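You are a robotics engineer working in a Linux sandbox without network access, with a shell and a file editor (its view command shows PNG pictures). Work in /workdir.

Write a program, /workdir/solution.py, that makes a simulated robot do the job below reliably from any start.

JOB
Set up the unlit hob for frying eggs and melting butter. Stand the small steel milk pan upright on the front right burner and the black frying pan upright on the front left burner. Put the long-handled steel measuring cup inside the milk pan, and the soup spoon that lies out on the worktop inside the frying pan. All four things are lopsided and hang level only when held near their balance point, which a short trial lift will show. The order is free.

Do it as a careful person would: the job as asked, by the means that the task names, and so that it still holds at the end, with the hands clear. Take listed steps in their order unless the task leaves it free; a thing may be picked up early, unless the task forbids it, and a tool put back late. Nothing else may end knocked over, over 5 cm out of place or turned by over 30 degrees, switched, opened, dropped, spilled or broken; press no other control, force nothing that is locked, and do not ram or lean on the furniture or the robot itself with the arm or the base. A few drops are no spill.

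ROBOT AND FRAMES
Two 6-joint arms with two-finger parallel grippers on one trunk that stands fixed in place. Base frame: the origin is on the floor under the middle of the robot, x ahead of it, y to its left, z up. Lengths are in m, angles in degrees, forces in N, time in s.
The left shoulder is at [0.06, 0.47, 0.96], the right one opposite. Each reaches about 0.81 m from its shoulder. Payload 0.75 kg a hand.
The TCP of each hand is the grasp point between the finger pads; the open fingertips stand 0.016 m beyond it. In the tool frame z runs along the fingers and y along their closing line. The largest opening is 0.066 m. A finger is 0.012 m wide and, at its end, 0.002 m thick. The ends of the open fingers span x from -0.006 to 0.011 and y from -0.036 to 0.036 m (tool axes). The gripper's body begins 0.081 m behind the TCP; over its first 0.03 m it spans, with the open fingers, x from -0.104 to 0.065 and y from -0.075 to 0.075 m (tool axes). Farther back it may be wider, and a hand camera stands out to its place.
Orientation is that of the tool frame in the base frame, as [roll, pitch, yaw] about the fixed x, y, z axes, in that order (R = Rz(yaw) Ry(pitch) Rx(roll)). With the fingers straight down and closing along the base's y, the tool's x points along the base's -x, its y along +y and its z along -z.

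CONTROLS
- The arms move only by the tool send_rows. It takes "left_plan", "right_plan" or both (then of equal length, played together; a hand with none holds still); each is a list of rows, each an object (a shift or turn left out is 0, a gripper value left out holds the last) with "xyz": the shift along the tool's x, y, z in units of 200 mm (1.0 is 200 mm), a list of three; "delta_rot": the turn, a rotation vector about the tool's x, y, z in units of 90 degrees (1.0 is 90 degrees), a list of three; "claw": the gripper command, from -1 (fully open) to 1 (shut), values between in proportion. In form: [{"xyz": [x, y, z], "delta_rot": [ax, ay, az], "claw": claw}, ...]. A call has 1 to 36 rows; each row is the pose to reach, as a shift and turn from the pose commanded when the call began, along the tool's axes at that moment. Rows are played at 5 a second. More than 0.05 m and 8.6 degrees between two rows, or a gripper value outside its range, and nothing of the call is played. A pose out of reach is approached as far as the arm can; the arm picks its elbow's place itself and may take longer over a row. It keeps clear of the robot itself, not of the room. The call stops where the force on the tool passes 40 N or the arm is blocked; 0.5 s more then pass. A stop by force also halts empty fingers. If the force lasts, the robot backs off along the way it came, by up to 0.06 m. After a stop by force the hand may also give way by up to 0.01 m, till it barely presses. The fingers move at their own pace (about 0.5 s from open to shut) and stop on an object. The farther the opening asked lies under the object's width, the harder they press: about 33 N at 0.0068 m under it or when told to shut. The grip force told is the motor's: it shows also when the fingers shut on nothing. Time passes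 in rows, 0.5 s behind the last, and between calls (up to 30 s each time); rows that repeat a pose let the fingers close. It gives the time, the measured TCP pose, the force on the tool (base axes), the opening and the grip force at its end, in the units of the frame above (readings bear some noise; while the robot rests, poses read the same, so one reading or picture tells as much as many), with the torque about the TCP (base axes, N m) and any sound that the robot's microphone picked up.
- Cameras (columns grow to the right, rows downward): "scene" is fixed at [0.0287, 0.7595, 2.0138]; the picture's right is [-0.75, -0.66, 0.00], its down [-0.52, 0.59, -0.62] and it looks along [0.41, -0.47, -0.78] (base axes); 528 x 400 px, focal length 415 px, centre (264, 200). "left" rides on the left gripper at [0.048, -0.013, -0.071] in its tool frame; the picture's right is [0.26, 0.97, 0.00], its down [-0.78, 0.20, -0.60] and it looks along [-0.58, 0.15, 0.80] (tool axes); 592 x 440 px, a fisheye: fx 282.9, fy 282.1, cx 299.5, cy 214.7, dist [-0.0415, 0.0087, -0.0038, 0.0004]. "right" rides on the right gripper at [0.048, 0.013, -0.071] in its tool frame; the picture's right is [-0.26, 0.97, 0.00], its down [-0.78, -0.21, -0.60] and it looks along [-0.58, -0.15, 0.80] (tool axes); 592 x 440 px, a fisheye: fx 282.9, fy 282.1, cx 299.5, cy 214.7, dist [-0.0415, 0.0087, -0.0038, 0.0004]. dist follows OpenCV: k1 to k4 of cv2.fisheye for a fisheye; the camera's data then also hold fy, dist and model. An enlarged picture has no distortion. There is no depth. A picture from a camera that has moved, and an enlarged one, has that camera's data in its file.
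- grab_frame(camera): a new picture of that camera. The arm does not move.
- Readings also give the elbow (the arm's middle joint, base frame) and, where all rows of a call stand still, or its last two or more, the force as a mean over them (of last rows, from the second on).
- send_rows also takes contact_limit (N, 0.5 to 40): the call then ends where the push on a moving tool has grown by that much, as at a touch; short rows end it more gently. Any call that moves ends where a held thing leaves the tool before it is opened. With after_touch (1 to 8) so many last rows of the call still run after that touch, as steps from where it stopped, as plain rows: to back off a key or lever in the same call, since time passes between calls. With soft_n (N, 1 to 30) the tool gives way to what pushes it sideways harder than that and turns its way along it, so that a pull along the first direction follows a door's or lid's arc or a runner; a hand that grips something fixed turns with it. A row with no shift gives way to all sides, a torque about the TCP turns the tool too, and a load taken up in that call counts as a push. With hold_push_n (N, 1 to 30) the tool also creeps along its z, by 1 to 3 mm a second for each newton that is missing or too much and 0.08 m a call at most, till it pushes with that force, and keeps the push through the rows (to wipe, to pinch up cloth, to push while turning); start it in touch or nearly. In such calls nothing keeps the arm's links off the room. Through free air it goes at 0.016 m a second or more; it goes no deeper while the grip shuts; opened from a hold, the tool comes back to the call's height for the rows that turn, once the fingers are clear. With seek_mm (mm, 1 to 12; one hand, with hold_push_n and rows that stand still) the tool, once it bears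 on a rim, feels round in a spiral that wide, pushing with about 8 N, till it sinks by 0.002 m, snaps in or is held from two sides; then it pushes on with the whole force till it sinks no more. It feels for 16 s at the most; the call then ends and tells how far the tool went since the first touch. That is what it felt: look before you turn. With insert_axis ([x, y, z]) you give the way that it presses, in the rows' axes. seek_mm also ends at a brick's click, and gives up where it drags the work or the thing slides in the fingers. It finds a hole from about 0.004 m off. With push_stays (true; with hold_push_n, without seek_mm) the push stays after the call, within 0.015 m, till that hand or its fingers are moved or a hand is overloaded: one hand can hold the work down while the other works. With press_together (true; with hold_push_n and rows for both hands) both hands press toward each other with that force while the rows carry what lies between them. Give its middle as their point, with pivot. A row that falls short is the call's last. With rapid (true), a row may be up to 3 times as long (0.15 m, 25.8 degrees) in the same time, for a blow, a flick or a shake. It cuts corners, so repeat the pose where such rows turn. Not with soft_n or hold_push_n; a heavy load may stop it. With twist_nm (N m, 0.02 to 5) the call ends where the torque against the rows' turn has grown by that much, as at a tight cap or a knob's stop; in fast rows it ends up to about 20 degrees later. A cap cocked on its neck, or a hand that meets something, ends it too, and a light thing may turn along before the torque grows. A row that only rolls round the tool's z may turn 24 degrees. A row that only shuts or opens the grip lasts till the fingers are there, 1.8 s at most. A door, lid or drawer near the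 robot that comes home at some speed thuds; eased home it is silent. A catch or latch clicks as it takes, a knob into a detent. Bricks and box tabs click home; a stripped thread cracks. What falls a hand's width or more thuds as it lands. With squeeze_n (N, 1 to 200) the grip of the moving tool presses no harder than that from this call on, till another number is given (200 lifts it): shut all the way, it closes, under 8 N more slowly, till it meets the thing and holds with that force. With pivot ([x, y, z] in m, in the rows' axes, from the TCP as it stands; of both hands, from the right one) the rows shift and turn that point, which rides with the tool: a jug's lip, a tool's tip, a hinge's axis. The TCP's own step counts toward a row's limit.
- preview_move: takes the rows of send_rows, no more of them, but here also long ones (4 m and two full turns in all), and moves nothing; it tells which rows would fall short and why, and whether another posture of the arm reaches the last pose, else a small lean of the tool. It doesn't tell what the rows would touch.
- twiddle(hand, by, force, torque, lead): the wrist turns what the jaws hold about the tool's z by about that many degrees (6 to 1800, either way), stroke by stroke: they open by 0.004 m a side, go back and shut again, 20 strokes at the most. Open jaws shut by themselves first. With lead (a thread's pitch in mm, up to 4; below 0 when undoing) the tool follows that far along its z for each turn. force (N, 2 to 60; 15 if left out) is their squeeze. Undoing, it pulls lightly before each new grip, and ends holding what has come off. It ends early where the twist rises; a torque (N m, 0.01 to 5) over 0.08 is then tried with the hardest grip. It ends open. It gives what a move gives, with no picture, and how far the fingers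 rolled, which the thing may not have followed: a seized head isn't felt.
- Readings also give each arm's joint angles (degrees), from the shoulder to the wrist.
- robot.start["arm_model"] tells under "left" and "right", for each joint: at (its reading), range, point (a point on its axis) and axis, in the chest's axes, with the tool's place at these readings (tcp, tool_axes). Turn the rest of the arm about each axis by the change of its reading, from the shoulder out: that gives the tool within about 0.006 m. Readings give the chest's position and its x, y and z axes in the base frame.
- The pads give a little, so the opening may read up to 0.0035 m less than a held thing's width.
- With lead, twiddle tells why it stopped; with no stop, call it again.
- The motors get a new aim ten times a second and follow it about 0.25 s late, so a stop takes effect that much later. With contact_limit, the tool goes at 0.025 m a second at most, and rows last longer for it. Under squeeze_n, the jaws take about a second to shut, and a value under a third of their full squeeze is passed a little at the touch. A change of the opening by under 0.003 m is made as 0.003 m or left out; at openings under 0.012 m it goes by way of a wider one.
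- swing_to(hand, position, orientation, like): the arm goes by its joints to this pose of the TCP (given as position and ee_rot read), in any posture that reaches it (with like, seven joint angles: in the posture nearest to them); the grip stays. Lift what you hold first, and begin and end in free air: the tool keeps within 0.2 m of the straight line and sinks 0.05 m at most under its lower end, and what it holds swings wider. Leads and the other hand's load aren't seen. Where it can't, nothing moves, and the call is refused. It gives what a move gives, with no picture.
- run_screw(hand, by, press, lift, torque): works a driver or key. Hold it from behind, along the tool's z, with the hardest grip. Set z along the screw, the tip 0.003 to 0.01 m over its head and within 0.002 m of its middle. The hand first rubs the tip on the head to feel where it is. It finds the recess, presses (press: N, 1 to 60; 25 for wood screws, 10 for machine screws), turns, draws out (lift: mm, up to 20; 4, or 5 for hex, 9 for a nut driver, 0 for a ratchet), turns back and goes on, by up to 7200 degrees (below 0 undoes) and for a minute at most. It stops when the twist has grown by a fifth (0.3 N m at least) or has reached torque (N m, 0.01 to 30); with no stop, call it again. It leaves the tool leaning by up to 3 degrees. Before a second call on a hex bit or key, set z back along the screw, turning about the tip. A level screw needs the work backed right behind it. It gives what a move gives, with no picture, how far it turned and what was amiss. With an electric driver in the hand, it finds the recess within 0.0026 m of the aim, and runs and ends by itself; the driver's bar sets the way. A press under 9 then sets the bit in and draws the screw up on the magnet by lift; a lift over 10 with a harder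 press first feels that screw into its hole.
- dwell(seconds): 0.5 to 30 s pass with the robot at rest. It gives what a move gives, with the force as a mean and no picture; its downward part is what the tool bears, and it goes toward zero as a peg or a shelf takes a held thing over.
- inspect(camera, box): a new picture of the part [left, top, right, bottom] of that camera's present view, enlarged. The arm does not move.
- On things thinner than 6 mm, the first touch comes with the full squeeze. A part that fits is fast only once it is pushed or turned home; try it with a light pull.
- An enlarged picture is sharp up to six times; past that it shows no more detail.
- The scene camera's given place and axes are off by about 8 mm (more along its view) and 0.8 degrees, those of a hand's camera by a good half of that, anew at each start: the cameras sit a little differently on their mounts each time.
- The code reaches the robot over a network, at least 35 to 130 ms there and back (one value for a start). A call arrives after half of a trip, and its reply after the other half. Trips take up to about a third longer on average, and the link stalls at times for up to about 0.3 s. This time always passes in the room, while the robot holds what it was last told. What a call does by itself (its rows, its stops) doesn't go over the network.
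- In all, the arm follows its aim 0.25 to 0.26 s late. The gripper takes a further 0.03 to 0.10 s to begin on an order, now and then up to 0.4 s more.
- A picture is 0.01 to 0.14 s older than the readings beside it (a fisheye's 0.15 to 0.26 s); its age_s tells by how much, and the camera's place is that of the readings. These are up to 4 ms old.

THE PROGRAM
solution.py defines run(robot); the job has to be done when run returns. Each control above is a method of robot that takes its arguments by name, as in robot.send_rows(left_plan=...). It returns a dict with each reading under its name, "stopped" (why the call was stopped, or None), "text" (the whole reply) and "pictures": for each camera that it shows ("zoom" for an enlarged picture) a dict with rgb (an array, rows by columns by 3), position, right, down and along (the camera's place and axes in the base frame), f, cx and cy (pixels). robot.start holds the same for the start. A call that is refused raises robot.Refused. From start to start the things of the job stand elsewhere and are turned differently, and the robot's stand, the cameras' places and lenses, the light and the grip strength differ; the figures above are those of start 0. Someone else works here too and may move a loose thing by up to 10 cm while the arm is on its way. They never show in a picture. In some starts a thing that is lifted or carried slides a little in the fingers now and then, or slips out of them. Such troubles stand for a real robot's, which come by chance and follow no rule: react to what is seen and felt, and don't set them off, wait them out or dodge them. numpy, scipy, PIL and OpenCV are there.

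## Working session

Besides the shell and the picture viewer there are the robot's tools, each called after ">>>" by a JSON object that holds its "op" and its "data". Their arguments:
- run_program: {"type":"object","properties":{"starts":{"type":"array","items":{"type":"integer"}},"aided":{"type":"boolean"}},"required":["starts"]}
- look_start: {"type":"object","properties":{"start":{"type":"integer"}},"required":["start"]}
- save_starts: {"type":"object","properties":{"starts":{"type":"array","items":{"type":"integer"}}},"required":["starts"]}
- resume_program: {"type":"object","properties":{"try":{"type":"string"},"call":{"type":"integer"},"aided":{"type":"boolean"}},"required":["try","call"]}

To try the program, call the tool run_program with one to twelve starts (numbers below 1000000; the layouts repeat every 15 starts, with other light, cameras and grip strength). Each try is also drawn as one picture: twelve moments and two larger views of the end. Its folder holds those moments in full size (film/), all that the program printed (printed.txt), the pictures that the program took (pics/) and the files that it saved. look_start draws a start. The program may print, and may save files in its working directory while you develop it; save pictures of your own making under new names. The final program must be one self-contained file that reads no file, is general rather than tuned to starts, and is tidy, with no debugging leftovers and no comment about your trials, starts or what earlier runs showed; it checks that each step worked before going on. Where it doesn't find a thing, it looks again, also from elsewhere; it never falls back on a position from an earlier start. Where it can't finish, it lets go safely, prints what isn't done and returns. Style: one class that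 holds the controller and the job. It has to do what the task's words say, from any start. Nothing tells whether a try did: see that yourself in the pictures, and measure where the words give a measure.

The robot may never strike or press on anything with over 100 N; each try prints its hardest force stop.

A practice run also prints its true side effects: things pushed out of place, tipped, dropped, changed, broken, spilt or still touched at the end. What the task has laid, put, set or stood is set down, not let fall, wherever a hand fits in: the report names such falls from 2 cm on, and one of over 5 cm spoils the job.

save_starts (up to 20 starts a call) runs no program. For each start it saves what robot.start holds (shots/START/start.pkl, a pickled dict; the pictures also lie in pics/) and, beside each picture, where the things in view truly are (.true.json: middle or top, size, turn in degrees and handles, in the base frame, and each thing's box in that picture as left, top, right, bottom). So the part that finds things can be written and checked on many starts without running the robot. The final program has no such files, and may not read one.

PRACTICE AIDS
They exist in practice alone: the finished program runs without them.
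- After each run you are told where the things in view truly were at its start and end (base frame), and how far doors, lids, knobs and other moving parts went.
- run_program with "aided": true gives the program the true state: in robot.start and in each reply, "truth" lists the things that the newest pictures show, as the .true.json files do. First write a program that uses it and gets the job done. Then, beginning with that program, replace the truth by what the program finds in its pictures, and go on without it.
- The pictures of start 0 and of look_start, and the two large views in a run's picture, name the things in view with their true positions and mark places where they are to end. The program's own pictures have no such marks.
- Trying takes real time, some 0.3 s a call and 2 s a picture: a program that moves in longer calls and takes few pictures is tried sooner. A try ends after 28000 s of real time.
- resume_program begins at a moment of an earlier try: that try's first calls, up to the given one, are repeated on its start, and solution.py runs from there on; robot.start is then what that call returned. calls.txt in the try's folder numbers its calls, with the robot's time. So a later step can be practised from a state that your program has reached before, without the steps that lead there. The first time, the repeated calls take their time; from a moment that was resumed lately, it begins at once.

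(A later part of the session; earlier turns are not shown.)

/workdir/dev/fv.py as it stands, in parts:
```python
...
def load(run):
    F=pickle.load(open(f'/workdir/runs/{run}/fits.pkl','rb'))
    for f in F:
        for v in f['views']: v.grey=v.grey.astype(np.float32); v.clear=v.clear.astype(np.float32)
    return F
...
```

>>> {"op": "run_program", "data": {"starts": [76,78,82], "aided": true}}

```text
start 76: the program ran to its end; ended at 380 s after 372 calls; force stops 1, the hardest at 40 N; side effects: none; picture: runs/035_start76/film.png
truly, at the start (base frame, m): milk pan middle [0.474, -0.535, 0.959], turned 152.0 degrees; front right burner top [0.587, -0.31, 0.957], turned -90.0 degrees; frying pan middle [0.55, 0.497, 0.948], turned 90.0 degrees; front left burner top [0.585, 0.14, 0.957], turned -90.0 degrees; measuring cup middle [0.399, -0.783, 0.936], turned 104.0 degrees; soup spoon middle [0.42, 0.6, 0.919], turned 0.0 degrees; front right burner knob middle [0.448, -0.217, 0.93], turned to 0.0 degrees (shut 0.0, open 180.0); back right burner knob middle [0.448, -0.151, 0.93], turned to 0.0 degrees (shut 0.0, open 180.0); front left burner knob middle [0.448, 0.047, 0.93], turned to 0.0 degrees (shut 0.0, open 180.0); middle burner knob middle [0.448, -0.085, 0.93], turned to 0.0 degrees (shut 0.0, open 180.0); back left burner knob middle [0.448, -0.019, 0.93], turned to 0.0 degrees (shut 0.0, open 180.0); oven temperature knob middle [0.316, -0.205, 0.812], turned to -0.0 degrees (shut 0.0, open 290.0); oven function knob middle [0.316, -0.015, 0.812], turned to -0.0 degrees (shut 0.0, open 180.0); front right burner cap middle [0.585, -0.31, 0.938], turned -90.0 degrees; front left burner cap middle [0.585, 0.14, 0.938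], turned -90.0 degrees
truly, at the end (base frame, m): milk pan middle [0.506, -0.307, 1.006], turned -178.0 degrees; front right burner top [0.587, -0.31, 0.957], turned -90.0 degrees; frying pan middle [0.585, 0.214, 0.995], turned 90.0 degrees; front left burner top [0.585, 0.14, 0.957], turned -90.0 degrees; measuring cup middle [0.551, -0.338, 1.001], turned -131.0 degrees; soup spoon middle [0.581, 0.139, 0.971], turned -30.0 degrees
truly, parts that move: front right burner knob turns from 0 (shut) to 180 (open) degrees: 0 at the start, 0 to 0 on the way, 0 at the end; back right burner knob turns from 0 (shut) to 180 (open) degrees: 0 at the start, 0 to 0 on the way, 0 at the end; front left burner knob turns from 0 (shut) to 180 (open) degrees: 0 at the start, 0 to 0 on the way, 0 at the end; middle burner knob turns from 0 (shut) to 180 (open) degrees: 0 at the start, 0 to 0 on the way, 0 at the end; back left burner knob turns from 0 (shut) to 180 (open) degrees: 0 at the start, 0 to 0 on the way, 0 at the end; oven temperature knob turns from 0 (shut) to 290 (open) degrees: -0 at the start, -0 to -0 on the way, -0 at the end; oven function knob turns from 0 (shut) to 180 (open) degrees: -0 at the start, -0 to -0 on the way, -0 at the end; built-in fridge door turns from 0 (shut) to 90 (open) degrees: 0 at the start, 0 to 0 on the way, 0 at the end
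fail firmly_held frying pan t 53
fail lift frying pan t 53
fail firmly_held frying pan t 94
fail carry frying pan t 94
fail firmly_held milk pan t 248
fail carry milk pan t 248
STOP 256.9 stopped in row 2 (right hand): the force on the tool passed its limit

start 78: the program ran to its end; ended at 259 s after 286 calls; force stops 0; side effects: none; picture: runs/035_start78/film.png
truly, at the start (base frame, m): milk pan middle [0.393, -0.528, 0.959], turned -176.0 degrees; front right burner top [0.585, -0.31, 0.957], turned -90.0 degrees; frying pan middle [0.55, 0.497, 0.948], turned 90.0 degrees; front left burner top [0.585, 0.14, 0.957], turned -90.0 degrees; measuring cup middle [0.48, -0.723, 0.936], turned 48.0 degrees; soup spoon middle [0.372, 0.644, 0.919], turned -90.0 degrees; front left burner knob middle [0.448, 0.047, 0.93], turned to 0.0 degrees (shut 0.0, open 180.0); back right burner knob middle [0.448, -0.151, 0.93], turned to 0.0 degrees (shut 0.0, open 180.0); middle burner knob middle [0.448, -0.085, 0.93], turned to 0.0 degrees (shut 0.0, open 180.0); back left burner knob middle [0.448, -0.019, 0.93], turned to 0.0 degrees (shut 0.0, open 180.0); front right burner knob middle [0.448, -0.217, 0.93], turned to 0.0 degrees (shut 0.0, open 180.0); oven temperature knob middle [0.316, -0.205, 0.812], turned to -0.0 degrees (shut 0.0, open 290.0); oven function knob middle [0.316, -0.015, 0.812], turned to 0.0 degrees (shut 0.0, open 180.0); front left burner cap middle [0.585, 0.14, 0.938], turned -90.0 degrees; front right burner cap middle [0.585, -0.31, 0.938], turned -90.0 degrees
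truly, at the end (base frame, m): milk pan middle [0.505, -0.303, 1.006], turned 174.0 degrees; front right burner top [0.585, -0.31, 0.957], turned -90.0 degrees; frying pan middle [0.586, 0.216, 0.995], turned 89.0 degrees; front left burner top [0.585, 0.14, 0.957], turned -90.0 degrees; measuring cup middle [0.601, -0.299, 0.999], turned 18.0 degrees; soup spoon middle [0.579, 0.138, 0.971], turned -30.0 degrees
truly, parts that move: front left burner knob turns from 0 (shut) to 180 (open) degrees: 0 at the start, 0 to 0 on the way, 0 at the end; back right burner knob turns from 0 (shut) to 180 (open) degrees: 0 at the start, 0 to 0 on the way, 0 at the end; middle burner knob turns from 0 (shut) to 180 (open) degrees: 0 at the start, 0 to 0 on the way, 0 at the end; back left burner knob turns from 0 (shut) to 180 (open) degrees: 0 at the start, 0 to 0 on the way, 0 at the end; front right burner knob turns from 0 (shut) to 180 (open) degrees: 0 at the start, 0 to 0 on the way, 0 at the end; oven temperature knob turns from 0 (shut) to 290 (open) degrees: -0 at the start, -0 to -0 on the way, -0 at the end; oven function knob turns from 0 (shut) to 180 (open) degrees: 0 at the start, 0 to 0 on the way, 0 at the end; built-in fridge door turns from 0 (shut) to 90 (open) degrees: 0 at the start, 0 to 0 on the way, 0 at the end

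start 82: the program ran to its end; ended at 325 s after 316 calls; force stops 1, the hardest at 49 N; side effects: none; picture: runs/035_start82/film.png
truly, at the start (base frame, m): milk pan middle [0.398, -0.477, 0.959], turned 178.0 degrees; front right burner top [0.585, -0.26, 0.957], turned -90.0 degrees; frying pan middle [0.55, 0.547, 0.948], turned 90.0 degrees; front left burner top [0.585, 0.19, 0.957], turned -90.0 degrees; measuring cup middle [0.471, -0.762, 0.936], turned -47.0 degrees; soup spoon middle [0.348, 0.62, 0.919], turned 85.0 degrees; front left burner knob middle [0.448, 0.097, 0.93], turned to 0.0 degrees (shut 0.0, open 180.0); back left burner knob middle [0.448, 0.031, 0.93], turned to 0.0 degrees (shut 0.0, open 180.0); middle burner knob middle [0.448, -0.035, 0.93], turned to 0.0 degrees (shut 0.0, open 180.0); back right burner knob middle [0.448, -0.101, 0.93], turned to 0.0 degrees (shut 0.0, open 180.0); front right burner knob middle [0.448, -0.167, 0.93], turned to 0.0 degrees (shut 0.0, open 180.0); oven function knob middle [0.316, 0.035, 0.812], turned to -0.0 degrees (shut 0.0, open 180.0); oven temperature knob middle [0.316, -0.155, 0.812], turned to -0.0 degrees (shut 0.0, open 290.0); front left burner cap middle [0.585, 0.19, 0.938], turned -90.0 degrees; front right burner cap middle [0.585, -0.26, 0.938], turned -90.0 degrees
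truly, at the end (base frame, m): milk pan middle [0.51, -0.256, 1.006], turned 179.0 degrees; front right burner top [0.585, -0.26, 0.957], turned -90.0 degrees; frying pan middle [0.583, 0.266, 0.995], turned 90.0 degrees; front left burner top [0.585, 0.19, 0.957], turned -90.0 degrees; measuring cup middle [0.609, -0.254, 0.999], turned 14.0 degrees; soup spoon middle [0.581, 0.189, 0.971], turned 148.0 degrees
truly, parts that move: front left burner knob turns from 0 (shut) to 180 (open) degrees: 0 at the start, 0 to 0 on the way, 0 at the end; back left burner knob turns from 0 (shut) to 180 (open) degrees: 0 at the start, 0 to 0 on the way, 0 at the end; middle burner knob turns from 0 (shut) to 180 (open) degrees: 0 at the start, 0 to 0 on the way, 0 at the end; back right burner knob turns from 0 (shut) to 180 (open) degrees: 0 at the start, 0 to 0 on the way, 0 at the end; front right burner knob turns from 0 (shut) to 180 (open) degrees: 0 at the start, 0 to 0 on the way, 0 at the end; oven function knob turns from 0 (shut) to 180 (open) degrees: -0 at the start, -0 to -0 on the way, -0 at the end; oven temperature knob turns from 0 (shut) to 290 (open) degrees: -0 at the start, -0 to -0 on the way, -0 at the end; built-in fridge door turns from 0 (shut) to 90 (open) degrees: 0 at the start, 0 to 0 on the way, 0 at the end
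fail track soup spoon t 92
fail reach soup spoon t 92
STOP 121.4 stopped in row 3 (left hand): the held thing left the tool; the comman
fail lift soup spoon t 121
```

```bash
cd /workdir; cp old/solution_034.py solution.py; f() { grep -v "fix " $1 | sed -E 's/cpu.*//; s/lag \[([^|]*)\|[^]]*\]/lag \1/' ; }; f runs/035_start76/say.txt | awk '/PLAN milk/{n++} n==1' | sed -n '/> lift/,/< try_to/p' | cut -c1-270; echo; f runs/035_start82/say.txt | awk '/PLAN soup/{n++} n==2' | sed -n '1,/< look_for/p' | cut -c1-230; python3 - <<'EOF'
import pickle
for r in ('035_start76','035_start82'):
    L=pickle.load(open(f'/workdir/runs/{r}/log.pkl','rb'))
    for i,(n,k,x) in enumerate(L):
        if x.get('stopped'): print(r,i,n,x['stopped'], x['text'][:700])
EOF
```

```text
 > lift milk pan
      grip 0 #214 t 241 at [0.4837, -0.5873, 0.9508] lag 1.4 -1.0 2.8  F [3.3, -1.1, 7.8] open 0.0040
      play 3 #215 t 242 at [0.4824, -0.587, 0.964] lag 3.3 -1.5 23.2  F [-4.3, 0.0, -11.9] open 0.0040 
      play 1 #216 t 243 at [0.4829, -0.5875, 0.9727] lag 2.9 -1.0 26.2  F [-0.7, -1.2, -14.0] open 0.0040 
  < firmly_held milk pan ok [0.49, 0.44, 0.5, 0.25, 0.17, 0.4, 0.32, 0.39, 0.2, 0.33, 0.15, 0.24, 0.14] #218 err [-2.6, 1.5, -0.1] yaw 0.3 tilt 3.1/3 truth [0.47, -0.536, 0.981, 153.0, 0.923, 1.039] slide -3 droop [1.0, 0.0, -0.0] 
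  < lift milk pan ok [] #218 err [-2.6, 1.5, -0.1] yaw 0.3 tilt 3.1/3 truth [0.47, -0.536, 0.981, 153.0, 0.923, 1.039] slide -3 droop [1.0, 0.0, -0.0] 
 > carry milk pan
      play 4 #219 t 246 at [0.4866, -0.5564, 0.9854] lag 2.5 0.4 25.0  F [0.6, -0.7, -13.2] open 0.0040 
  < firmly_held milk pan ok [0.45, 0.42, 0.39, 0.27, 0.17, 0.32, 0.37, 0.36, 0.14, 0.15, 0.1, 0.19, 0.03] #221 err [-2.6, 1.1, 1.1] yaw -0.5 tilt 0.8/1 truth [0.47, -0.505, 0.992, 157.0, 0.94, 1.044] slide -4 droop [1.0, -0.0, -0.0] 
      play 3 #222 t 248 at [0.4922, -0.5406, 1.0178] lag 1.7 0.5 23.7  F [-0.4, -1.1, -9.9] open 0.0134 
  < firmly_held milk pan FAIL [0.16, 0.18, 0.25, 0.17, 0.25, 0.19, 0.1, 0.19, 0.22, 0.2, 0.2, 0.19, 0.2, 0.14, 0.2, 0.3, 0.14, 0.14, 0.16, 0.27] #224 err [-6.1, 3.5, 45.8] yaw 8.5 tilt 0.6/21 truth [0.477, -0.492, 0.98, 150.0, 0.901, 1.059] slide -4 droop [1.0, -0.0, -0
  < carry milk pan FAIL [] #224 err [-6.1, 3.5, 45.8] yaw 8.5 tilt 0.6/21 truth [0.477, -0.492, 0.98, 150.0, 0.901, 1.059] slide -4 droop [1.0, -0.0, -0.0] 
 > give_up_load milk pan
      play 3 #225 t 252 at [0.4926, -0.5413, 1.0113] lag 1.1 1.3 3.7  F [6.4, -0.7, 7.7] open 0.0055 
      play 2 #226 t 253 at [0.4922, -0.541, 1.0017] lag 1.1 1.5 -1.7  F [0.9, -1.3, 8.9] open 0.0061 
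      play 2 #227 t 254 at [0.4934, -0.5408, 0.9866] lag -0.2 1.6 -1.6  F [1.5, -1.4, 8.1] open 0.0063 
      play 2 #228 t 255 at [0.4948, -0.5425, 0.9788] lag -2.2 3.5 -10.3  F [6.8, -1.8, 20.4] open 0.0059 
      play 2 #229 t 256 at [0.4956, -0.5426, 0.9748] lag -4.6 4.8 -21.3  F [6.8, -1.7, 30.4] open 0.0046 
      play 2 #230 t 257 at [0.4958, -0.5419, 0.9715] lag 0.0 0.0 0.0  F [-10.1, 1.3, -4.3] open 0.0042 stopped in row 2 (right hand): the force on the tool passed its limit at 40 N (the readings are from after the stop); the commanded pose is now the measured one
  < give_up_load milk pan ok [] #230 err [-10.6, -5.7, 19.4] yaw 8.3 tilt 3.3/0 truth [0.485, -0.484, 0.959, 150.0, 0.91, 1.008] slide -4 droop [1.0, -0.0, -0.0] 
  before opening milk pan [0.485, -0.484, 0.959] 150.0 tilt 0 #231 t 257 at [0.4958, -0.5419, 0.9715] lag 0.0 0.0 0.0  F [-10.1, 1.3, -4.3] open 0.0042
  before opening measuring cup [0.399, -0.783, 0.936] 104.0 tilt 0 #231 t 257 at [0.4958, -0.5419, 0.9715] lag 0.0 0.0 0.0  F [-10.1, 1.3, -4.3] open 0.0042
      grip 0.028 #232 t 259 at [0.4959, -0.5418, 0.9718] lag -0.1 -0.1 -0.3  F [-5.9, 1.0, -2.2] open 0.0281
      play 7 #233 t 261 at [0.4861, -0.527, 1.0323] lag -1.0 1.0 13.6  F [1.1, -0.7, -9.1] open 0.0281 
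  < try_to_place milk pan FAIL [] #233 err [-10.6, -5.7, 19.4] yaw 8.3 tilt 3.3/0 truth [0.485, -0.484, 0.959, 150.0, 0.91, 1.008]  

PLAN soup spoon r 0.050 az    0 tilt 35 yaw  -94> 150 cost 0.93
 > reach soup spoon
      grip 0.038 #102 t 109 at [0.3036, 0.5596, 1.1202] lag 0.4 0.9 1.8  F [-2.0, -1.5, 1.5] open 0.0377
      play 11 #103 t 112 at [0.3585, 0.4977, 0.9985] lag 0.8 -0.7 -0.6  F [0.7, -1.5, 5.9] open 0.0377 
      play 2 #104 t 113 at [0.3568, 0.4969, 0.9858] lag 2.1 -0.3 -1.2  F [0.2, -0.2, 6.4] open 0.0377 
  < track soup spoon ok [0.67] #106 err [-0.1, -1.1, -0.2] yaw -0.2 tilt 0.0/0 truth [0.367, 0.53, 0.919, 86.0, 0.91, 0.928]  
      play 3 #107 t 114 at [0.3574, 0.5083, 0.9649] lag 2.5 2.0 -0.0  F [0.3, -1.8, 5.4] open 0.0377 
      play 1 #108 t 115 at [0.3593, 0.5107, 0.9642] lag 2.9 2.5 1.1  F [-4.0, -0.6, 2.5] open 0.0377 
      play 3 #109 t 116 at [0.3616, 0.5272, 0.9433] lag -0.1 1.9 -0.1  F [0.9, -2.8, 6.0] open 0.0377 
  < track soup spoon ok [0.56] #111 err [0.0, -1.2, -1.4] yaw -0.3 tilt 0.0/0 truth [0.367, 0.53, 0.919, 86.0, 0.91, 0.928]  
      play 2 #112 t 118 at [0.36, 0.5339, 0.9308] lag 1.3 1.7 -1.0  F [1.0, -2.0, 5.6] open 0.0377 
  < reach soup spoon ok [] #112 err [0.0, -1.2, -1.4] yaw -0.3 tilt 0.0/0 truth [0.367, 0.53, 0.919, 86.0, 0.91, 0.928]  
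 > lift soup spoon
      grip 0 #113 t 119 at [0.3605, 0.5349, 0.9302] lag 0.7 0.7 -0.5  F [1.9, -3.6, 8.5] open 0.0048
      play 3 #114 t 121 at [0.3598, 0.5345, 0.9489] lag 0.0 0.0 0.0  F [-1.6, 1.9, -3.1] open 0.0000 stopped in row 3 (left hand): the held thing left the tool; the commanded pose is now the measured one
  < lift soup spoon FAIL [] #114 err [3.0, 3.8, -1.4] yaw 0.7 tilt 0.0/4 truth [0.364, 0.525, 0.919, 85.0, 0.909, 0.93] slide 0 droop [0.0, 0.0, 0.0] 
 > give_up_load soup spoon
      play 2 #115 t 122 at [0.3599, 0.5349, 0.9441] lag -2.4 0.1 -8.0  F [3.8, -2.8, 11.5] open 0.0000 
      play 1 #116 t 123 at [0.363, 0.5352, 0.9432] lag -5.6 -0.2 -14.6  F [5.6, -4.5, 23.8] open 0.0000 
      play 1 #117 t 124 at [0.3632, 0.5353, 0.9431] lag -7.7 -0.7 -21.5  F [-4.1, -3.9, 30.2] open 0.0000 
      play 1 #118 t 125 at [0.3578, 0.5339, 0.9261] lag -4.6 0.0 -11.1  F [0.8, -2.9, 17.8] open 0.0000 
  < give_up_load soup spoon ok [] #118 err [29.4, 1.7, -6.0] yaw -16.7 tilt 1.5/2 truth [0.335, 0.527, 0.919, 102.0, 0.909, 0.929] slide 0 droop [0.0, 0.0, 0.0] 
  before opening frying pan [0.583, 0.266, 0.995] 90.0 tilt 0 #119 t 125 at [0.3578, 0.5339, 0.9261] lag -4.6 0.0 -11.1  F [0.8, -2.9, 17.8] open 0.0000
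  before opening soup spoon [0.338, 0.528, 0.919] 102.0 tilt 17 #119 t 125 at [0.3578, 0.5339, 0.9261] lag -4.6 0.0 -11.1  F [0.8, -2.9, 17.8] open 0.0000
      grip 0.038 #120 t 126 at [0.3531, 0.5349, 0.9276] lag 0.1 -1.2 -12.6  F [-1.7, -0.6, 2.0] open 0.0270
      play 8 #121 t 128 at [0.3525, 0.4987, 0.9966] lag 0.6 -1.1 -3.8  F [1.5, 1.5, -8.7] open 0.0270 
  < try_to_place soup spoon FAIL [] #121 err [45.4, 0.7, -6.0] yaw -12.7 tilt 1.5/13 truth [0.319, 0.528, 0.919, 98.0, 0.904, 0.934]  
 > look_for soup spoon
      grip 0.066 #122 t 130 at [0.3528, 0.4983, 0.998] lag 0.4 -0.7 -5.2  F [1.2, 0.1, -6.1] open 0.0659
      play 22 #123 t 135 at [0.3029, 0.5405, 1.1318] lag 4.7 2.0 -9.6  F [-8.8, -3.1, -9.7] open 0.0659 
      play 12 #125 t 139 at [0.3122, 0.4913, 1.1365] lag 4.7 1.0 -14.5  F [-0.1, 0.1, 6.4] open 0.0659 
  < search soup spoon ok [[0.66, 0.33, 0.26], [], [0.48, 0.0, 0.45]] #127 err [0.2, -0.9, -0.0] yaw 1.2 tilt 0.0/13 truth [0.319, 0.528, 0.919, 98.0, 0.904, 0.934]  
  < look_for soup spoon ok [] #127 err [0.2, -0.9, -0.0] yaw 1.2 tilt 0.0/13 truth [0.319, 0.528, 0.919, 98.0, 0.904, 0.934]  
035_start76 230 send_rows stopped in row 2 (right hand): the force on the tool passed its limit at 40 N (the readings are from after the stop); the commanded pose is now the measured one t: 256.9
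left_position: [-0.2917, 0.3395, 1.1645]
left_ee_rot: [179.7, -0.9, 19.9]
left_contact_force: [2.3, 1.5, -2.2]
left_ft_torque: [-0.09, 0.27, 0.03]
left_grip_width: 0.0187
left_gripper_force: 0.1
left_joint angles: [159.8, 8.2, 0.0, 59.1, -0.3, 113.6, -0.5]
left_elbow: [-0.035, 0.435, 1.248]
right_position: [0.4877, -0.5473, 0.9745]
right_ee_rot: [175.3, 16.1, 111.5]
right_contact_force: [-10.1, 1.3, -4.3]
right_ft_torque: [0.04, -0.6, 0.1]
right_grip_width: 0.0042
right_gripper_force: 32.7
right_joint angles: [-4.7, 8.8, 0.0, 96.9, -13.7, 63.4, 68.1]
right_elbow: [0.165, -0.479, 1.2469]
right joints allow a turn about the tool's z of: [100.0, -240.0]
chest position: [-0.0001, -0.000
035_start82 114 send_rows stopped in row 3 (left hand): the held thing left the tool; the commanded pose is now the measured one t: 121.4
left_position: [0.3732, 0.5394, 0.9591]
left_ee_rot: [178.5, 38.9, -97.4]
left_contact_force: [-1.6, 1.9, -3.1]
left_ft_torque: [-0.06, -0.26, -0.26]
left_grip_width: 0.0
left_gripper_force: 21.8
left_joint angles: [10.4, -2.6, 0.0, 122.1, -41.5, 70.6, 111.4]
left_elbow: [0.1048, 0.4621, 1.262]
right_position: [-0.2921, -0.3388, 1.1634]
right_ee_rot: [179.8, -1.2, -20.2]
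right_contact_force: [0.6, -0.6, 0.1]
right_ft_torque: [0.0, 0.0, 0.0]
right_grip_width: 0.0659
right_gripper_force: 0.1
right_joint angles: [159.5, 8.4, 0.0, 59.0, 0.2, 113.8, -0.3]
right_elbow: [-0.0358, -0.434, 1.2479]
left joints allow a turn about the tool's z of: [280.0, -60.0]
chest position: [0.0002, 0.0001,
035_start82 120 send_rows stopped in row 1 (left hand): the force on the tool passed its limit at 49 N (the readings are from after the stop); the commanded pose is now the measured one t: 126.1
left_position: [0.3671, 0.5398, 0.9376]
left_ee_rot: [176.9, 38.6, -97.8]
left_contact_force: [-1.7, -0.6, 2.0]
left_mean force: [-4.58, -3.23, 19.65]
left_ft_torque: [0.08, 0.3, 0.29]
left_grip_width: 0.027
left_gripper_force: 0.0
left_joint angles: [10.3, -0.6, 0.0, 124.4, -41.7, 68.4, 113.8]
left_elbow: [0.1161, 0.46, 1.261]
right_position: [-0.2921, -0.3388, 1.1634]
right_ee_rot: [179.8, -1.2, -20.2]
right_contact_force: [1.2, 0.6, -0.4]
right_mean force: [0.23, -0.14, -0.4]
right_ft_torque: [-0.01, 0.0, -0.01]
right_grip_width: 0.0659
right_gripper_force: 0.1
right_joint angles: [159.5, 8.4, 0.0, 59.0, 0.2, 113.8, -0.3]
right_elbow: [-0.0358, -0.434, 1.2479]
left joints allow a
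```

```bash
cd /workdir && md5sum solution.py old/solution_034.py && wc -l solution.py src/*.py && ls
```

```text
a8a94031c485962e2a2ba1f21aa16631  solution.py
a8a94031c485962e2a2ba1f21aa16631  old/solution_034.py
  1567 solution.py
   512 src/a_geom.py
   232 src/a_plan.py
   288 src/b_core.py
   106 src/c_plan.py
   425 src/d_job.py
    26 src/dev_tools.py
     4 src/e_run.py
    19 src/exp1.py
    55 src/exp2.py
    35 src/prov_pry.py
    24 src/prov_roll.py
    28 src/provoke.py
    73 src/trace.py
  3394 total
__pycache__
build.sh
dev
final.sh
old
pics
runs
shots
solution.py
src
start0
summ.py
```

```bash
cd /workdir && cat src/d_job.py
```

```text
    # ------------------------------------------------------------ looking for things

    def middle(self, name):
        """The middle of a thing with its handle, where it was last seen."""
        shape = SHAPES[name]
        return apply(self.things[name], ((shape["handle"][-1][0] - shape["rim"][0]) / 2, 0, 0))

    def note(self, name, pose):
        self.things[name] = pose
        self.in_doubt.discard(name)

    def over_supports(self, pose):
        x, y, _ = apply(np.linalg.inv(self.hob), pose[:3, 3])
        front, back, right, left, _ = SUPPORTS
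        return front < x < back and right < y < left

    def level_under(self, pose):
        return GRATE if self.over_supports(pose) else WORKTOP

    def has_footing(self, pose):
        return abs(pose[2, 3] - self.level_under(pose)) < 0.01

    def close_up(self, name, margin=0.02):
        points = apply(self.things[name], thing_points(SHAPES[name]))
        return self.scene_close_up(np.vstack([points + shift for shift in circle(margin, 0, 4)]))

    def survey(self, hand):
        """Pictures of the hand's side of the worktop, from postures that also calibrate its arm."""
        side, front, views = SIDE[hand], self.hob[0, 3] + COUNTER_FRONT, []
        aside = next(self.sidesteps[hand])
        self.rise(hand)
        for x, y, z, yaw, lean in SURVEY:
            self.swing(hand, hand_pose((front + x, side * (y + aside), z), side * yaw, lean))
            views.append(self.hand_view(hand, calibrate=True))
        return [self.corrected(hand, view) for view in views]

    def look_around(self, hand, spot):
        """Two pictures of a spot from different sides."""
        away = spot - SHOULDER[hand]
        distance, views = np.hypot(*away[:2]), []
        lean = np.interp(distance, (0.5, 0.62), (0, 20))
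        for aside in (-0.5, 0.5):
            facing = np.arctan2(away[1], away[0]) + aside
            x, y, _ = spot - np.clip(distance - 0.25, 0.03, 0.12) * heading(facing)
            self.travel(hand, hand_pose((x, y, WORKTOP + 0.2), np.degrees(facing), lean))
            views.append(self.hand_view(hand, calibrate=True))
        return views

    def search(self, name, views, low, high, fallen=False):
        """Looks for a thing between two corners and keeps its pose; tells if it is there.

        One that may have fallen is also looked for in its pan, and leaning on the hob.
        """
        model = views, SHAPES[name], self.outlines[name]
        # Burners and bars look much like a bowl and its handle, so there it takes a better score.
        expected = fallen or (name in self.things and self.over_supports(self.things[name]))
        fits = [(score - handicap, pose)
                for level, handicap in ((WORKTOP, 0.0), (GRATE, 0.0 if expected else 0.15))
                for score, pose in search_outline(*model, low, high, [make_pose(level * UP)],
                                                  possible=self.has_footing)]
        if fallen and HOLDER.get(name) in self.things:
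            pan = self.things[HOLDER[name]][:3, 3]
            (radius, floor), (height, pitch) = SHAPES[HOLDER[name]]["floor"], IN_PAN[name]
            plane = make_pose((pan[2] + floor + height) * UP)
            fits += search_outline(*model, pan[:2] - radius, pan[:2] + radius, [plane], pitch)
        if fallen and all(score < CERTAIN for score, _ in fits):
            planes = list(leaning_planes(self.hob, SIDE[HAND[name]]))
            fits += [(score, pose) for score, pose in search_outline(*model, low, high, planes)
                     if apply(pose, thing_points(SHAPES[name]))[:, 2].min() > WORKTOP - 0.01]
        score, pose = max(fits, key=lambda fit: fit[0], default=(0.0, None))
        if score >= FOUND:
            self.note(name, pose)
        return score >= FOUND

    def look_for(self, name):
        """Finds a thing again: near its last place, or else anywhere on its side."""
        hand = HAND[name]
        self.grip(hand, FULL_OPENING)
        if name in self.things:
            spot = self.things[name][:2, 3]
            views = self.look_around(hand, self.middle(name)) + self.close_up(name, 0.12)
            if self.search(name, views, spot - 0.15, spot + 0.15, True):
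                return True
        views = self.survey(hand)
        self.park(hand)
        return self.search(name, views + [self.scene_mosaic()], *self.side_of(name))

    def track(self, name, views, guess, slack):
        """Refits a thing close to a guess of its pose; tells if it is there."""
        pose = fit_outline(views, self.outlines[name], guess, slack)
        there = visible_score(views, self.outlines[name], pose) >= TRACKED
        if there:
            self.note(name, pose)
        return there

    def glance(self, name, margin=0.02):
        """A thing from the scene camera and from close by, where its edges may lie farther off."""
        view = self.hand_view(HAND[name])
        view.edges = [blur(part, 2.0) for part in edge_field(view.grey, 1.5)]
        return [view] + self.close_up(name, margin)

    def confirm(self, name, views):
        """Measures a thing where it was set down; it stays in doubt if it isn't seen there."""
        self.in_doubt.add(name)
        if name in HOLDER:
            return self.track(name, views, self.things[name], LEANING)
        spot = self.things[name][:2, 3]
        return self.search(name, views, spot - 0.03, spot + 0.03)

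    def stands_still(self, name):
        """Tells if a pan is where it was, or at least isn't seen anywhere else near by."""
        before, views = self.things[name], self.glance(name, 0.1)
        if visible_score(views, self.outlines[name], before) < FOUND:
            self.search(name, views, before[:2, 3] - 0.12, before[:2, 3] + 0.12)
        if np.linalg.norm(gap(before, self.things[name])[:3]) > 0.012:
            self.in_doubt.add(name)
        return name not in self.in_doubt

    # ------------------------------------------------------------ handling

    def travel(self, hand, target):
        """Takes the empty hand to a pose, over whatever is in the way."""
        if self.true_pose(hand)[0, 3] < 0.15:
            self.swing(hand, hand_pose((0.30, SIDE[hand] * 0.42, 1.14)))
        start, points = self.true_pose(hand), hand_points(self.opening(hand))
        spin = min(spins_between(start, target), key=lambda spin: 0.01 * abs(spin)
                   + arm_strain(hand, glide(start, target, spin, 40)).max())
        way = self.route(start, target, spin, points, (), np.r_[HOB_BLOCKS, BACK_BLOCKS], 0.025)
        return self.follow(hand, [*way, target], 0.14)

    def rise(self, hand):
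        """Takes the empty hand up and toward its shoulder, from where it can swing freely."""
        pose = self.true_pose(hand)
        if pose[2, 3] < WORKTOP + 0.2 or pose[0, 3] > 0.45:
            away = pose[:3, 3] - SHOULDER[hand]
            facing = np.arctan2(away[1], away[0])
            position = SHOULDER[hand] + 0.32 * heading(facing) + 0.18 * UP
            self.travel(hand, hand_pose(position, np.degrees(facing)))

    def reach(self, name, grasp):
        """Brings the open fingers round a thing; tells if it was still there to be gripped."""
        hand, planned = HAND[name], self.things[name]
        self.grip(hand, grasp.opening)
        if self.travel(hand, backed(self.gripping_pose(name, grasp), STAND_OFF)):
            return False
        for distances in ((STAND_OFF,), (0.04, 0.012)):
            gripping = self.gripping_pose(name, grasp)
            if any(self.move(hand, backed(gripping, distance)) for distance in distances):
                return False
            if not self.track(name, self.glance(name), planned, RELATIVE):
                return False
        return not self.move(hand, self.gripping_pose(name, grasp), 0.002, patience=0.006)

    def pinches(self):
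        """Tells by the fingers' opening if they have the load by the part that was meant."""
        return EMPTY < self.opening(HAND[self.load.name]) < self.load.grasp.width + 0.008

    def holds(self):
        """Tells if the load may still be held: a spoon that rolls onto its side can't be felt."""
        return self.opening(HAND[self.load.name]) > EMPTY or self.load.name == "soup spoon"

    def pried(self):
        """Tells if a pan has tipped across the fingers, which changes their opening."""
        change = self.opening(HAND[self.load.name]) - self.load.opening
        return self.load.name not in HOLDER and abs(change) > 0.001

    def measure_load(self):
        """Refits the load in the fingers, where it may have turned or slid; tells if it is seen."""
        load, hand = self.load, self.true_pose(HAND[self.load.name])
        self.things[load.name] = hand @ load.held
        if load.name == "soup spoon":    # too slender to be measured between the fingers
            return False
        slips = SLIPS + PRYING if self.pried() or load.shaky else SLIPS
        score, pose, shifted = fit_hanging(self.glance(load.name), self.outlines[load.name],
                                           hand, load.seat, slips, load.score == 0)
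        if score < max(TRACKED, 0.5 * load.score):
            return False
        self.things[load.name], load.held, load.score = pose, np.linalg.inv(hand) @ pose, score
        if shifted:
            load.seat = load.held
        return True

    def droop(self):
        """The turn of the load in the fingers since it was gripped, about the tool's axes."""
        return gap(self.load.gripped, self.load.held)[3:]

    def firmly_held(self):
        """Tells if the load is still deep in the fingers, and hangs free and nearly level."""
        load = self.load
        if not self.holds():
            return False
        seen, caught = self.measure_load(), np.hypot(*self.lag(HAND[load.name])[:2]) > 0.013
        if load.name not in HOLDER and (caught or self.pried() or not seen):
            load.shaky = True
            return False
        slide = apply(load.held - load.gripped, load.grasp.contact)[2]
        return self.pinches() and slide < 0.012 and np.linalg.norm(self.droop()) < load.leeway

    def over_bare_worktop(self):
        """Tells if the load could be set straight down where it hangs, and be gripped there."""
        thing, points = self.things[self.load.name], thing_points(SHAPES[self.load.name])
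        below = level_pose(*thing[:2, 3], WORKTOP, yaw_of(thing))
        room = 0.04 if self.load.name in HOLDER else 0.0
        return self.clearance(apply(below, points), self.load.cargo) > room

    def hand_on_load(self):
        """The hand's pose in an upright frame under the load's rim, at its lowest point.

        The hand turns to set a drooping load level, but by LEVELLING at most.
        """
        droop, shape = self.droop(), SHAPES[self.load.name]
        rest = max(np.linalg.norm(droop) - LEVELLING, 0)
        hand = np.linalg.inv(nudge(self.load.held, np.r_[0, 0, 0, -rest * unit(droop)]))
        x, y, _ = apply(hand @ self.load.held, shape["rim"][1] * UP)
        lowest = apply(hand @ self.load.held, thing_points(shape))[:, 2].min()
        return make_pose((-x, -y, -lowest)) @ hand

    def lift(self, name, grasp):
        """Grips a thing and makes a short trial lift; tells if it hangs level in the fingers."""
        hand, origin = HAND[name], self.things[name]
        held = np.linalg.inv(self.true_pose(hand)) @ origin
        # Its pose in the hand: as gripped, as it sat after its last slip, and as it is held now.
        self.load = SimpleNamespace(name=name, grasp=grasp, origin=origin, cargo=self.cargo(name),
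                                    gripped=held, seat=held, held=held, opening=grasp.width,
                                    score=0, leeway=np.radians(15), shaky=False, legs=[])
        self.grip(hand, 0, rows=4)
        height = self.true_pose(hand)[2, 3] + TRIAL_LIFT
        for _ in range(4):
            missing = height - self.true_pose(hand)[2, 3]
            if not self.pinches():
                return False
            if missing > 0.004 and self.correct(hand, np.r_[missing * UP, 0, 0, 0]):
                return False
        self.load.opening = self.opening(hand)
        return self.firmly_held()

    def committed(self):
        """Tells if a load that has shifted had better go on than be set down or taken back."""
        if self.load.name in HOLDER:
            return self.holds() and not self.over_bare_worktop()
        return self.holds() and self.over_supports(self.things[self.load.name])

    def carry_along(self, leg):
        hand = HAND[self.load.name]
        stopped = self.follow(hand, leg @ self.hand_on_load(), 0.08)
        self.things[self.load.name] = self.true_pose(hand) @ self.load.held
        return stopped

    def carry(self, goal, hop, spin):
        """Carries the load low and level to `hop` above a goal, leg by leg; tells if it got there.

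        If the load shifts in the fingers, it stops short, unless it is committed to its way.
        """
        load, hand = self.load, HAND[self.load.name]
        if load.name in HOLDER:
            load.leeway = np.radians(60)
        now = self.true_pose(hand) @ np.linalg.inv(self.hand_on_load())
        start, end = level_pose(*now[:3, 3], yaw_of(now)), raised(goal, hop)
        spin = min(spins_between(start, end), key=lambda way_round: abs(way_round - spin))
        points = np.r_[thing_points(SHAPES[load.name]),
                       apply(self.hand_on_load(), hand_points(self.opening(hand)))]
        way = self.route(start, end, spin, points, load.cargo)
        for leg in legs_of(np.concatenate([[now], way, [end]])):
            load.legs.append(leg)
            # A shaky pan goes higher, since it may droop more than is seen.
            spare = load.shaky * np.interp(np.linalg.norm(self.droop()), (0, 0.2), (0.04, 0.01))
            if self.carry_along(make_pose(spare * UP) @ leg):
                return False
            if not self.firmly_held() and not self.committed():
                return False
        return True

    def lower(self, bottom):
        """Lowers the hand to a pose, or till its load stands; gives the height that is left.

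        A standing load shows in steps that the hand doesn't follow. So does the joints' friction,
        which is why it takes more of them the higher the hand still is.
        """
        hand, unfollowed = HAND[self.load.name], 0.0
        height = self.true_pose(hand)[2, 3] - bottom[2, 3]
        for _ in range(24):
            if height < 0.0015 or unfollowed > 0.008 + min(height, 0.025) or not self.holds():
                break
            error = gap(self.true_pose(hand), bottom)
            step = min(np.clip(height / 2, 0.005, 0.015), height)
            stopped = self.correct(hand, np.r_[0.6 * error[:2], -step, 0.5 * error[3:]])
            sunk = height - (self.true_pose(hand)[2, 3] - bottom[2, 3])
            height -= sunk
            unfollowed = 0.0 if sunk > 0.6 * step else unfollowed + step - sunk
            if stopped:
                unfollowed = 0.0
                break
        if unfollowed > 0.012:    # the push is taken back, or the hand would dive as it opens
            self.trace(hand, [raised(self.aim[hand], unfollowed - 0.008)], 0.06)
        self.things[self.load.name] = self.true_pose(hand) @ self.load.held
        return height

    def set_down(self, goal):
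        """Lowers the load onto its goal; tells if it can be let go there."""
        name, hand = self.load.name, HAND[self.load.name]
        goal = raised(goal, -0.001 if name in HOLDER else -0.003)
        bottom = goal @ self.hand_on_load()
        above = raised(bottom, max(self.true_pose(hand)[2, 3] - bottom[2, 3], 0))
        if self.move(hand, above, 0.004) or (self.lower(bottom) > 0.014 and name in HOLDER):
            return False
        if np.linalg.norm(self.droop()) > LEVELLING:
            # It stands on one edge by now, and rights itself in the fingers as the hand sinks on.
            self.load.held = self.load.gripped
            self.lower(goal @ self.hand_on_load())
        return self.holds()

    def give_up_load(self):
        """Sets the load down at once, or takes it back first to where there is room for it."""
        load = self.load
        if load.name in HOLDER and self.committed():
            self.carry(load.origin, TRIAL_LIFT, 0.0)
        elif load.name not in HOLDER and not self.committed():
            while load.legs and self.holds() and not self.over_bare_worktop():
                self.carry_along(load.legs.pop()[::-1])
        hand = self.true_pose(HAND[load.name])
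        thing = hand @ load.held
        self.lower(raised(hand, self.level_under(thing) - 0.003 - thing[2, 3]))

    def let_go(self, hand, opening):
        """Opens the fingers and draws them back along themselves."""
        self.load = None
        self.grip(hand, opening, rows=3)
        pose = self.true_pose(hand)
        self.follow(hand, [pose, backed(pose, STAND_OFF)], 0.06)

    # ------------------------------------------------------------ the job

    def in_place(self, name):
        """Tells if a pan was last seen upright on its burner, or a small thing inside its pan."""
        holder = HOLDER.get(name)
        if name in self.in_doubt or holder in self.in_doubt:
            return False
        pose = self.things[name]
        if holder is None:
            offset = pose[:3, 3] - self.burner(HAND[name])[:3, 3]
            return np.linalg.norm(offset) < 0.02 and tilt_of(pose) < 6
        middle = self.middle(name) if name == "soup spoon" else pose[:3, 3]
        x, y, z = apply(np.linalg.inv(self.things[holder]), middle)
        return np.hypot(x, y) < 0.45 * SHAPES[holder]["floor"][0] and z < 0.025

    def try_to_place(self, name):
        """One go at taking a thing to its goal; unless it is then seen there, it is in doubt."""
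        hand, cargo, plan = HAND[name], self.cargo(name), self.plan(name)
        placed = False
        if plan is not None:
            placed = (self.reach(name, plan.grasp) and self.lift(name, plan.grasp)
                      and self.carry(plan.goal, hop_height(name), plan.spin)
                      and (name not in HOLDER or self.stands_still(HOLDER[name]))
                      and self.set_down(plan.goal))
            if self.load and not placed:
                self.give_up_load()
                # The next go prefers a grasp nearer to the balance point.
                for grasp in self.grasps[name]:
                    grasp.cost += 5 * grasp.lever
            plan.grasp.cost += 0.1
            self.let_go(hand, plan.grasp.release if placed else plan.grasp.opening)
        self.in_doubt.update(cargo)
        return placed and self.confirm(name, self.glance(name))

    def serve(self, hand):
        """Puts the pan of this side on its burner, and then the small thing into it."""
        names, lost = things_of(hand), set()
        for _ in range(8):
            for name in names:
                if name in self.in_doubt - lost and not self.look_for(name):
                    lost.add(name)
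            waiting = [name for name in names if not self.in_place(name)]
            if not waiting or waiting[0] in lost:
                break
            self.try_to_place(waiting[0])
        self.rise(hand)
        self.park(hand)

    def look_at_hob(self):
        """Finds the hob and maps the worktop; gives the scene picture, or None without a hob."""
        for turned_out in (False, True, False):
            for hand, side in SIDE.items():
                if turned_out:
                    self.swing(hand, hand_pose((0.24, side * 0.70, 1.14)))
                else:
                    self.park(hand)
            scene = self.scene_mosaic()
            if self.find_hob(scene):
                self.map_worktop(scene)
                return scene
        return None

    def set_up_hob(self):
        """Serves both sides, then checks all four things and puts right what is amiss."""
        scene = self.look_at_hob()
        if scene is None:
            print("The hob wasn't found.")
            return
        for hand in SIDE:
            views = self.survey(hand) + [scene]
            for name in things_of(hand):
                self.search(name, views, *self.side_of(name))
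            self.serve(hand)
        for _ in range(2):
            for name in [name for name in HAND if self.in_place(name)]:
                self.confirm(name, self.close_up(name))
            hands = [hand for hand in SIDE if not all(map(self.in_place, things_of(hand)))]
            if not hands:
                break
            for hand in hands:
                self.serve(hand)

    def run(self):
        try:
            self.set_up_hob()
        except self.robot.Refused as refusal:
            print("A call was refused:", refusal)
            if self.load:
                self.in_doubt.add(self.load.name)
                self.give_up_load()
                self.let_go(HAND[self.load.name], self.load.grasp.opening)
        for name in HAND:
            if not self.in_place(name):
                print("Not done: the", name, "isn't seen in its place.")
```

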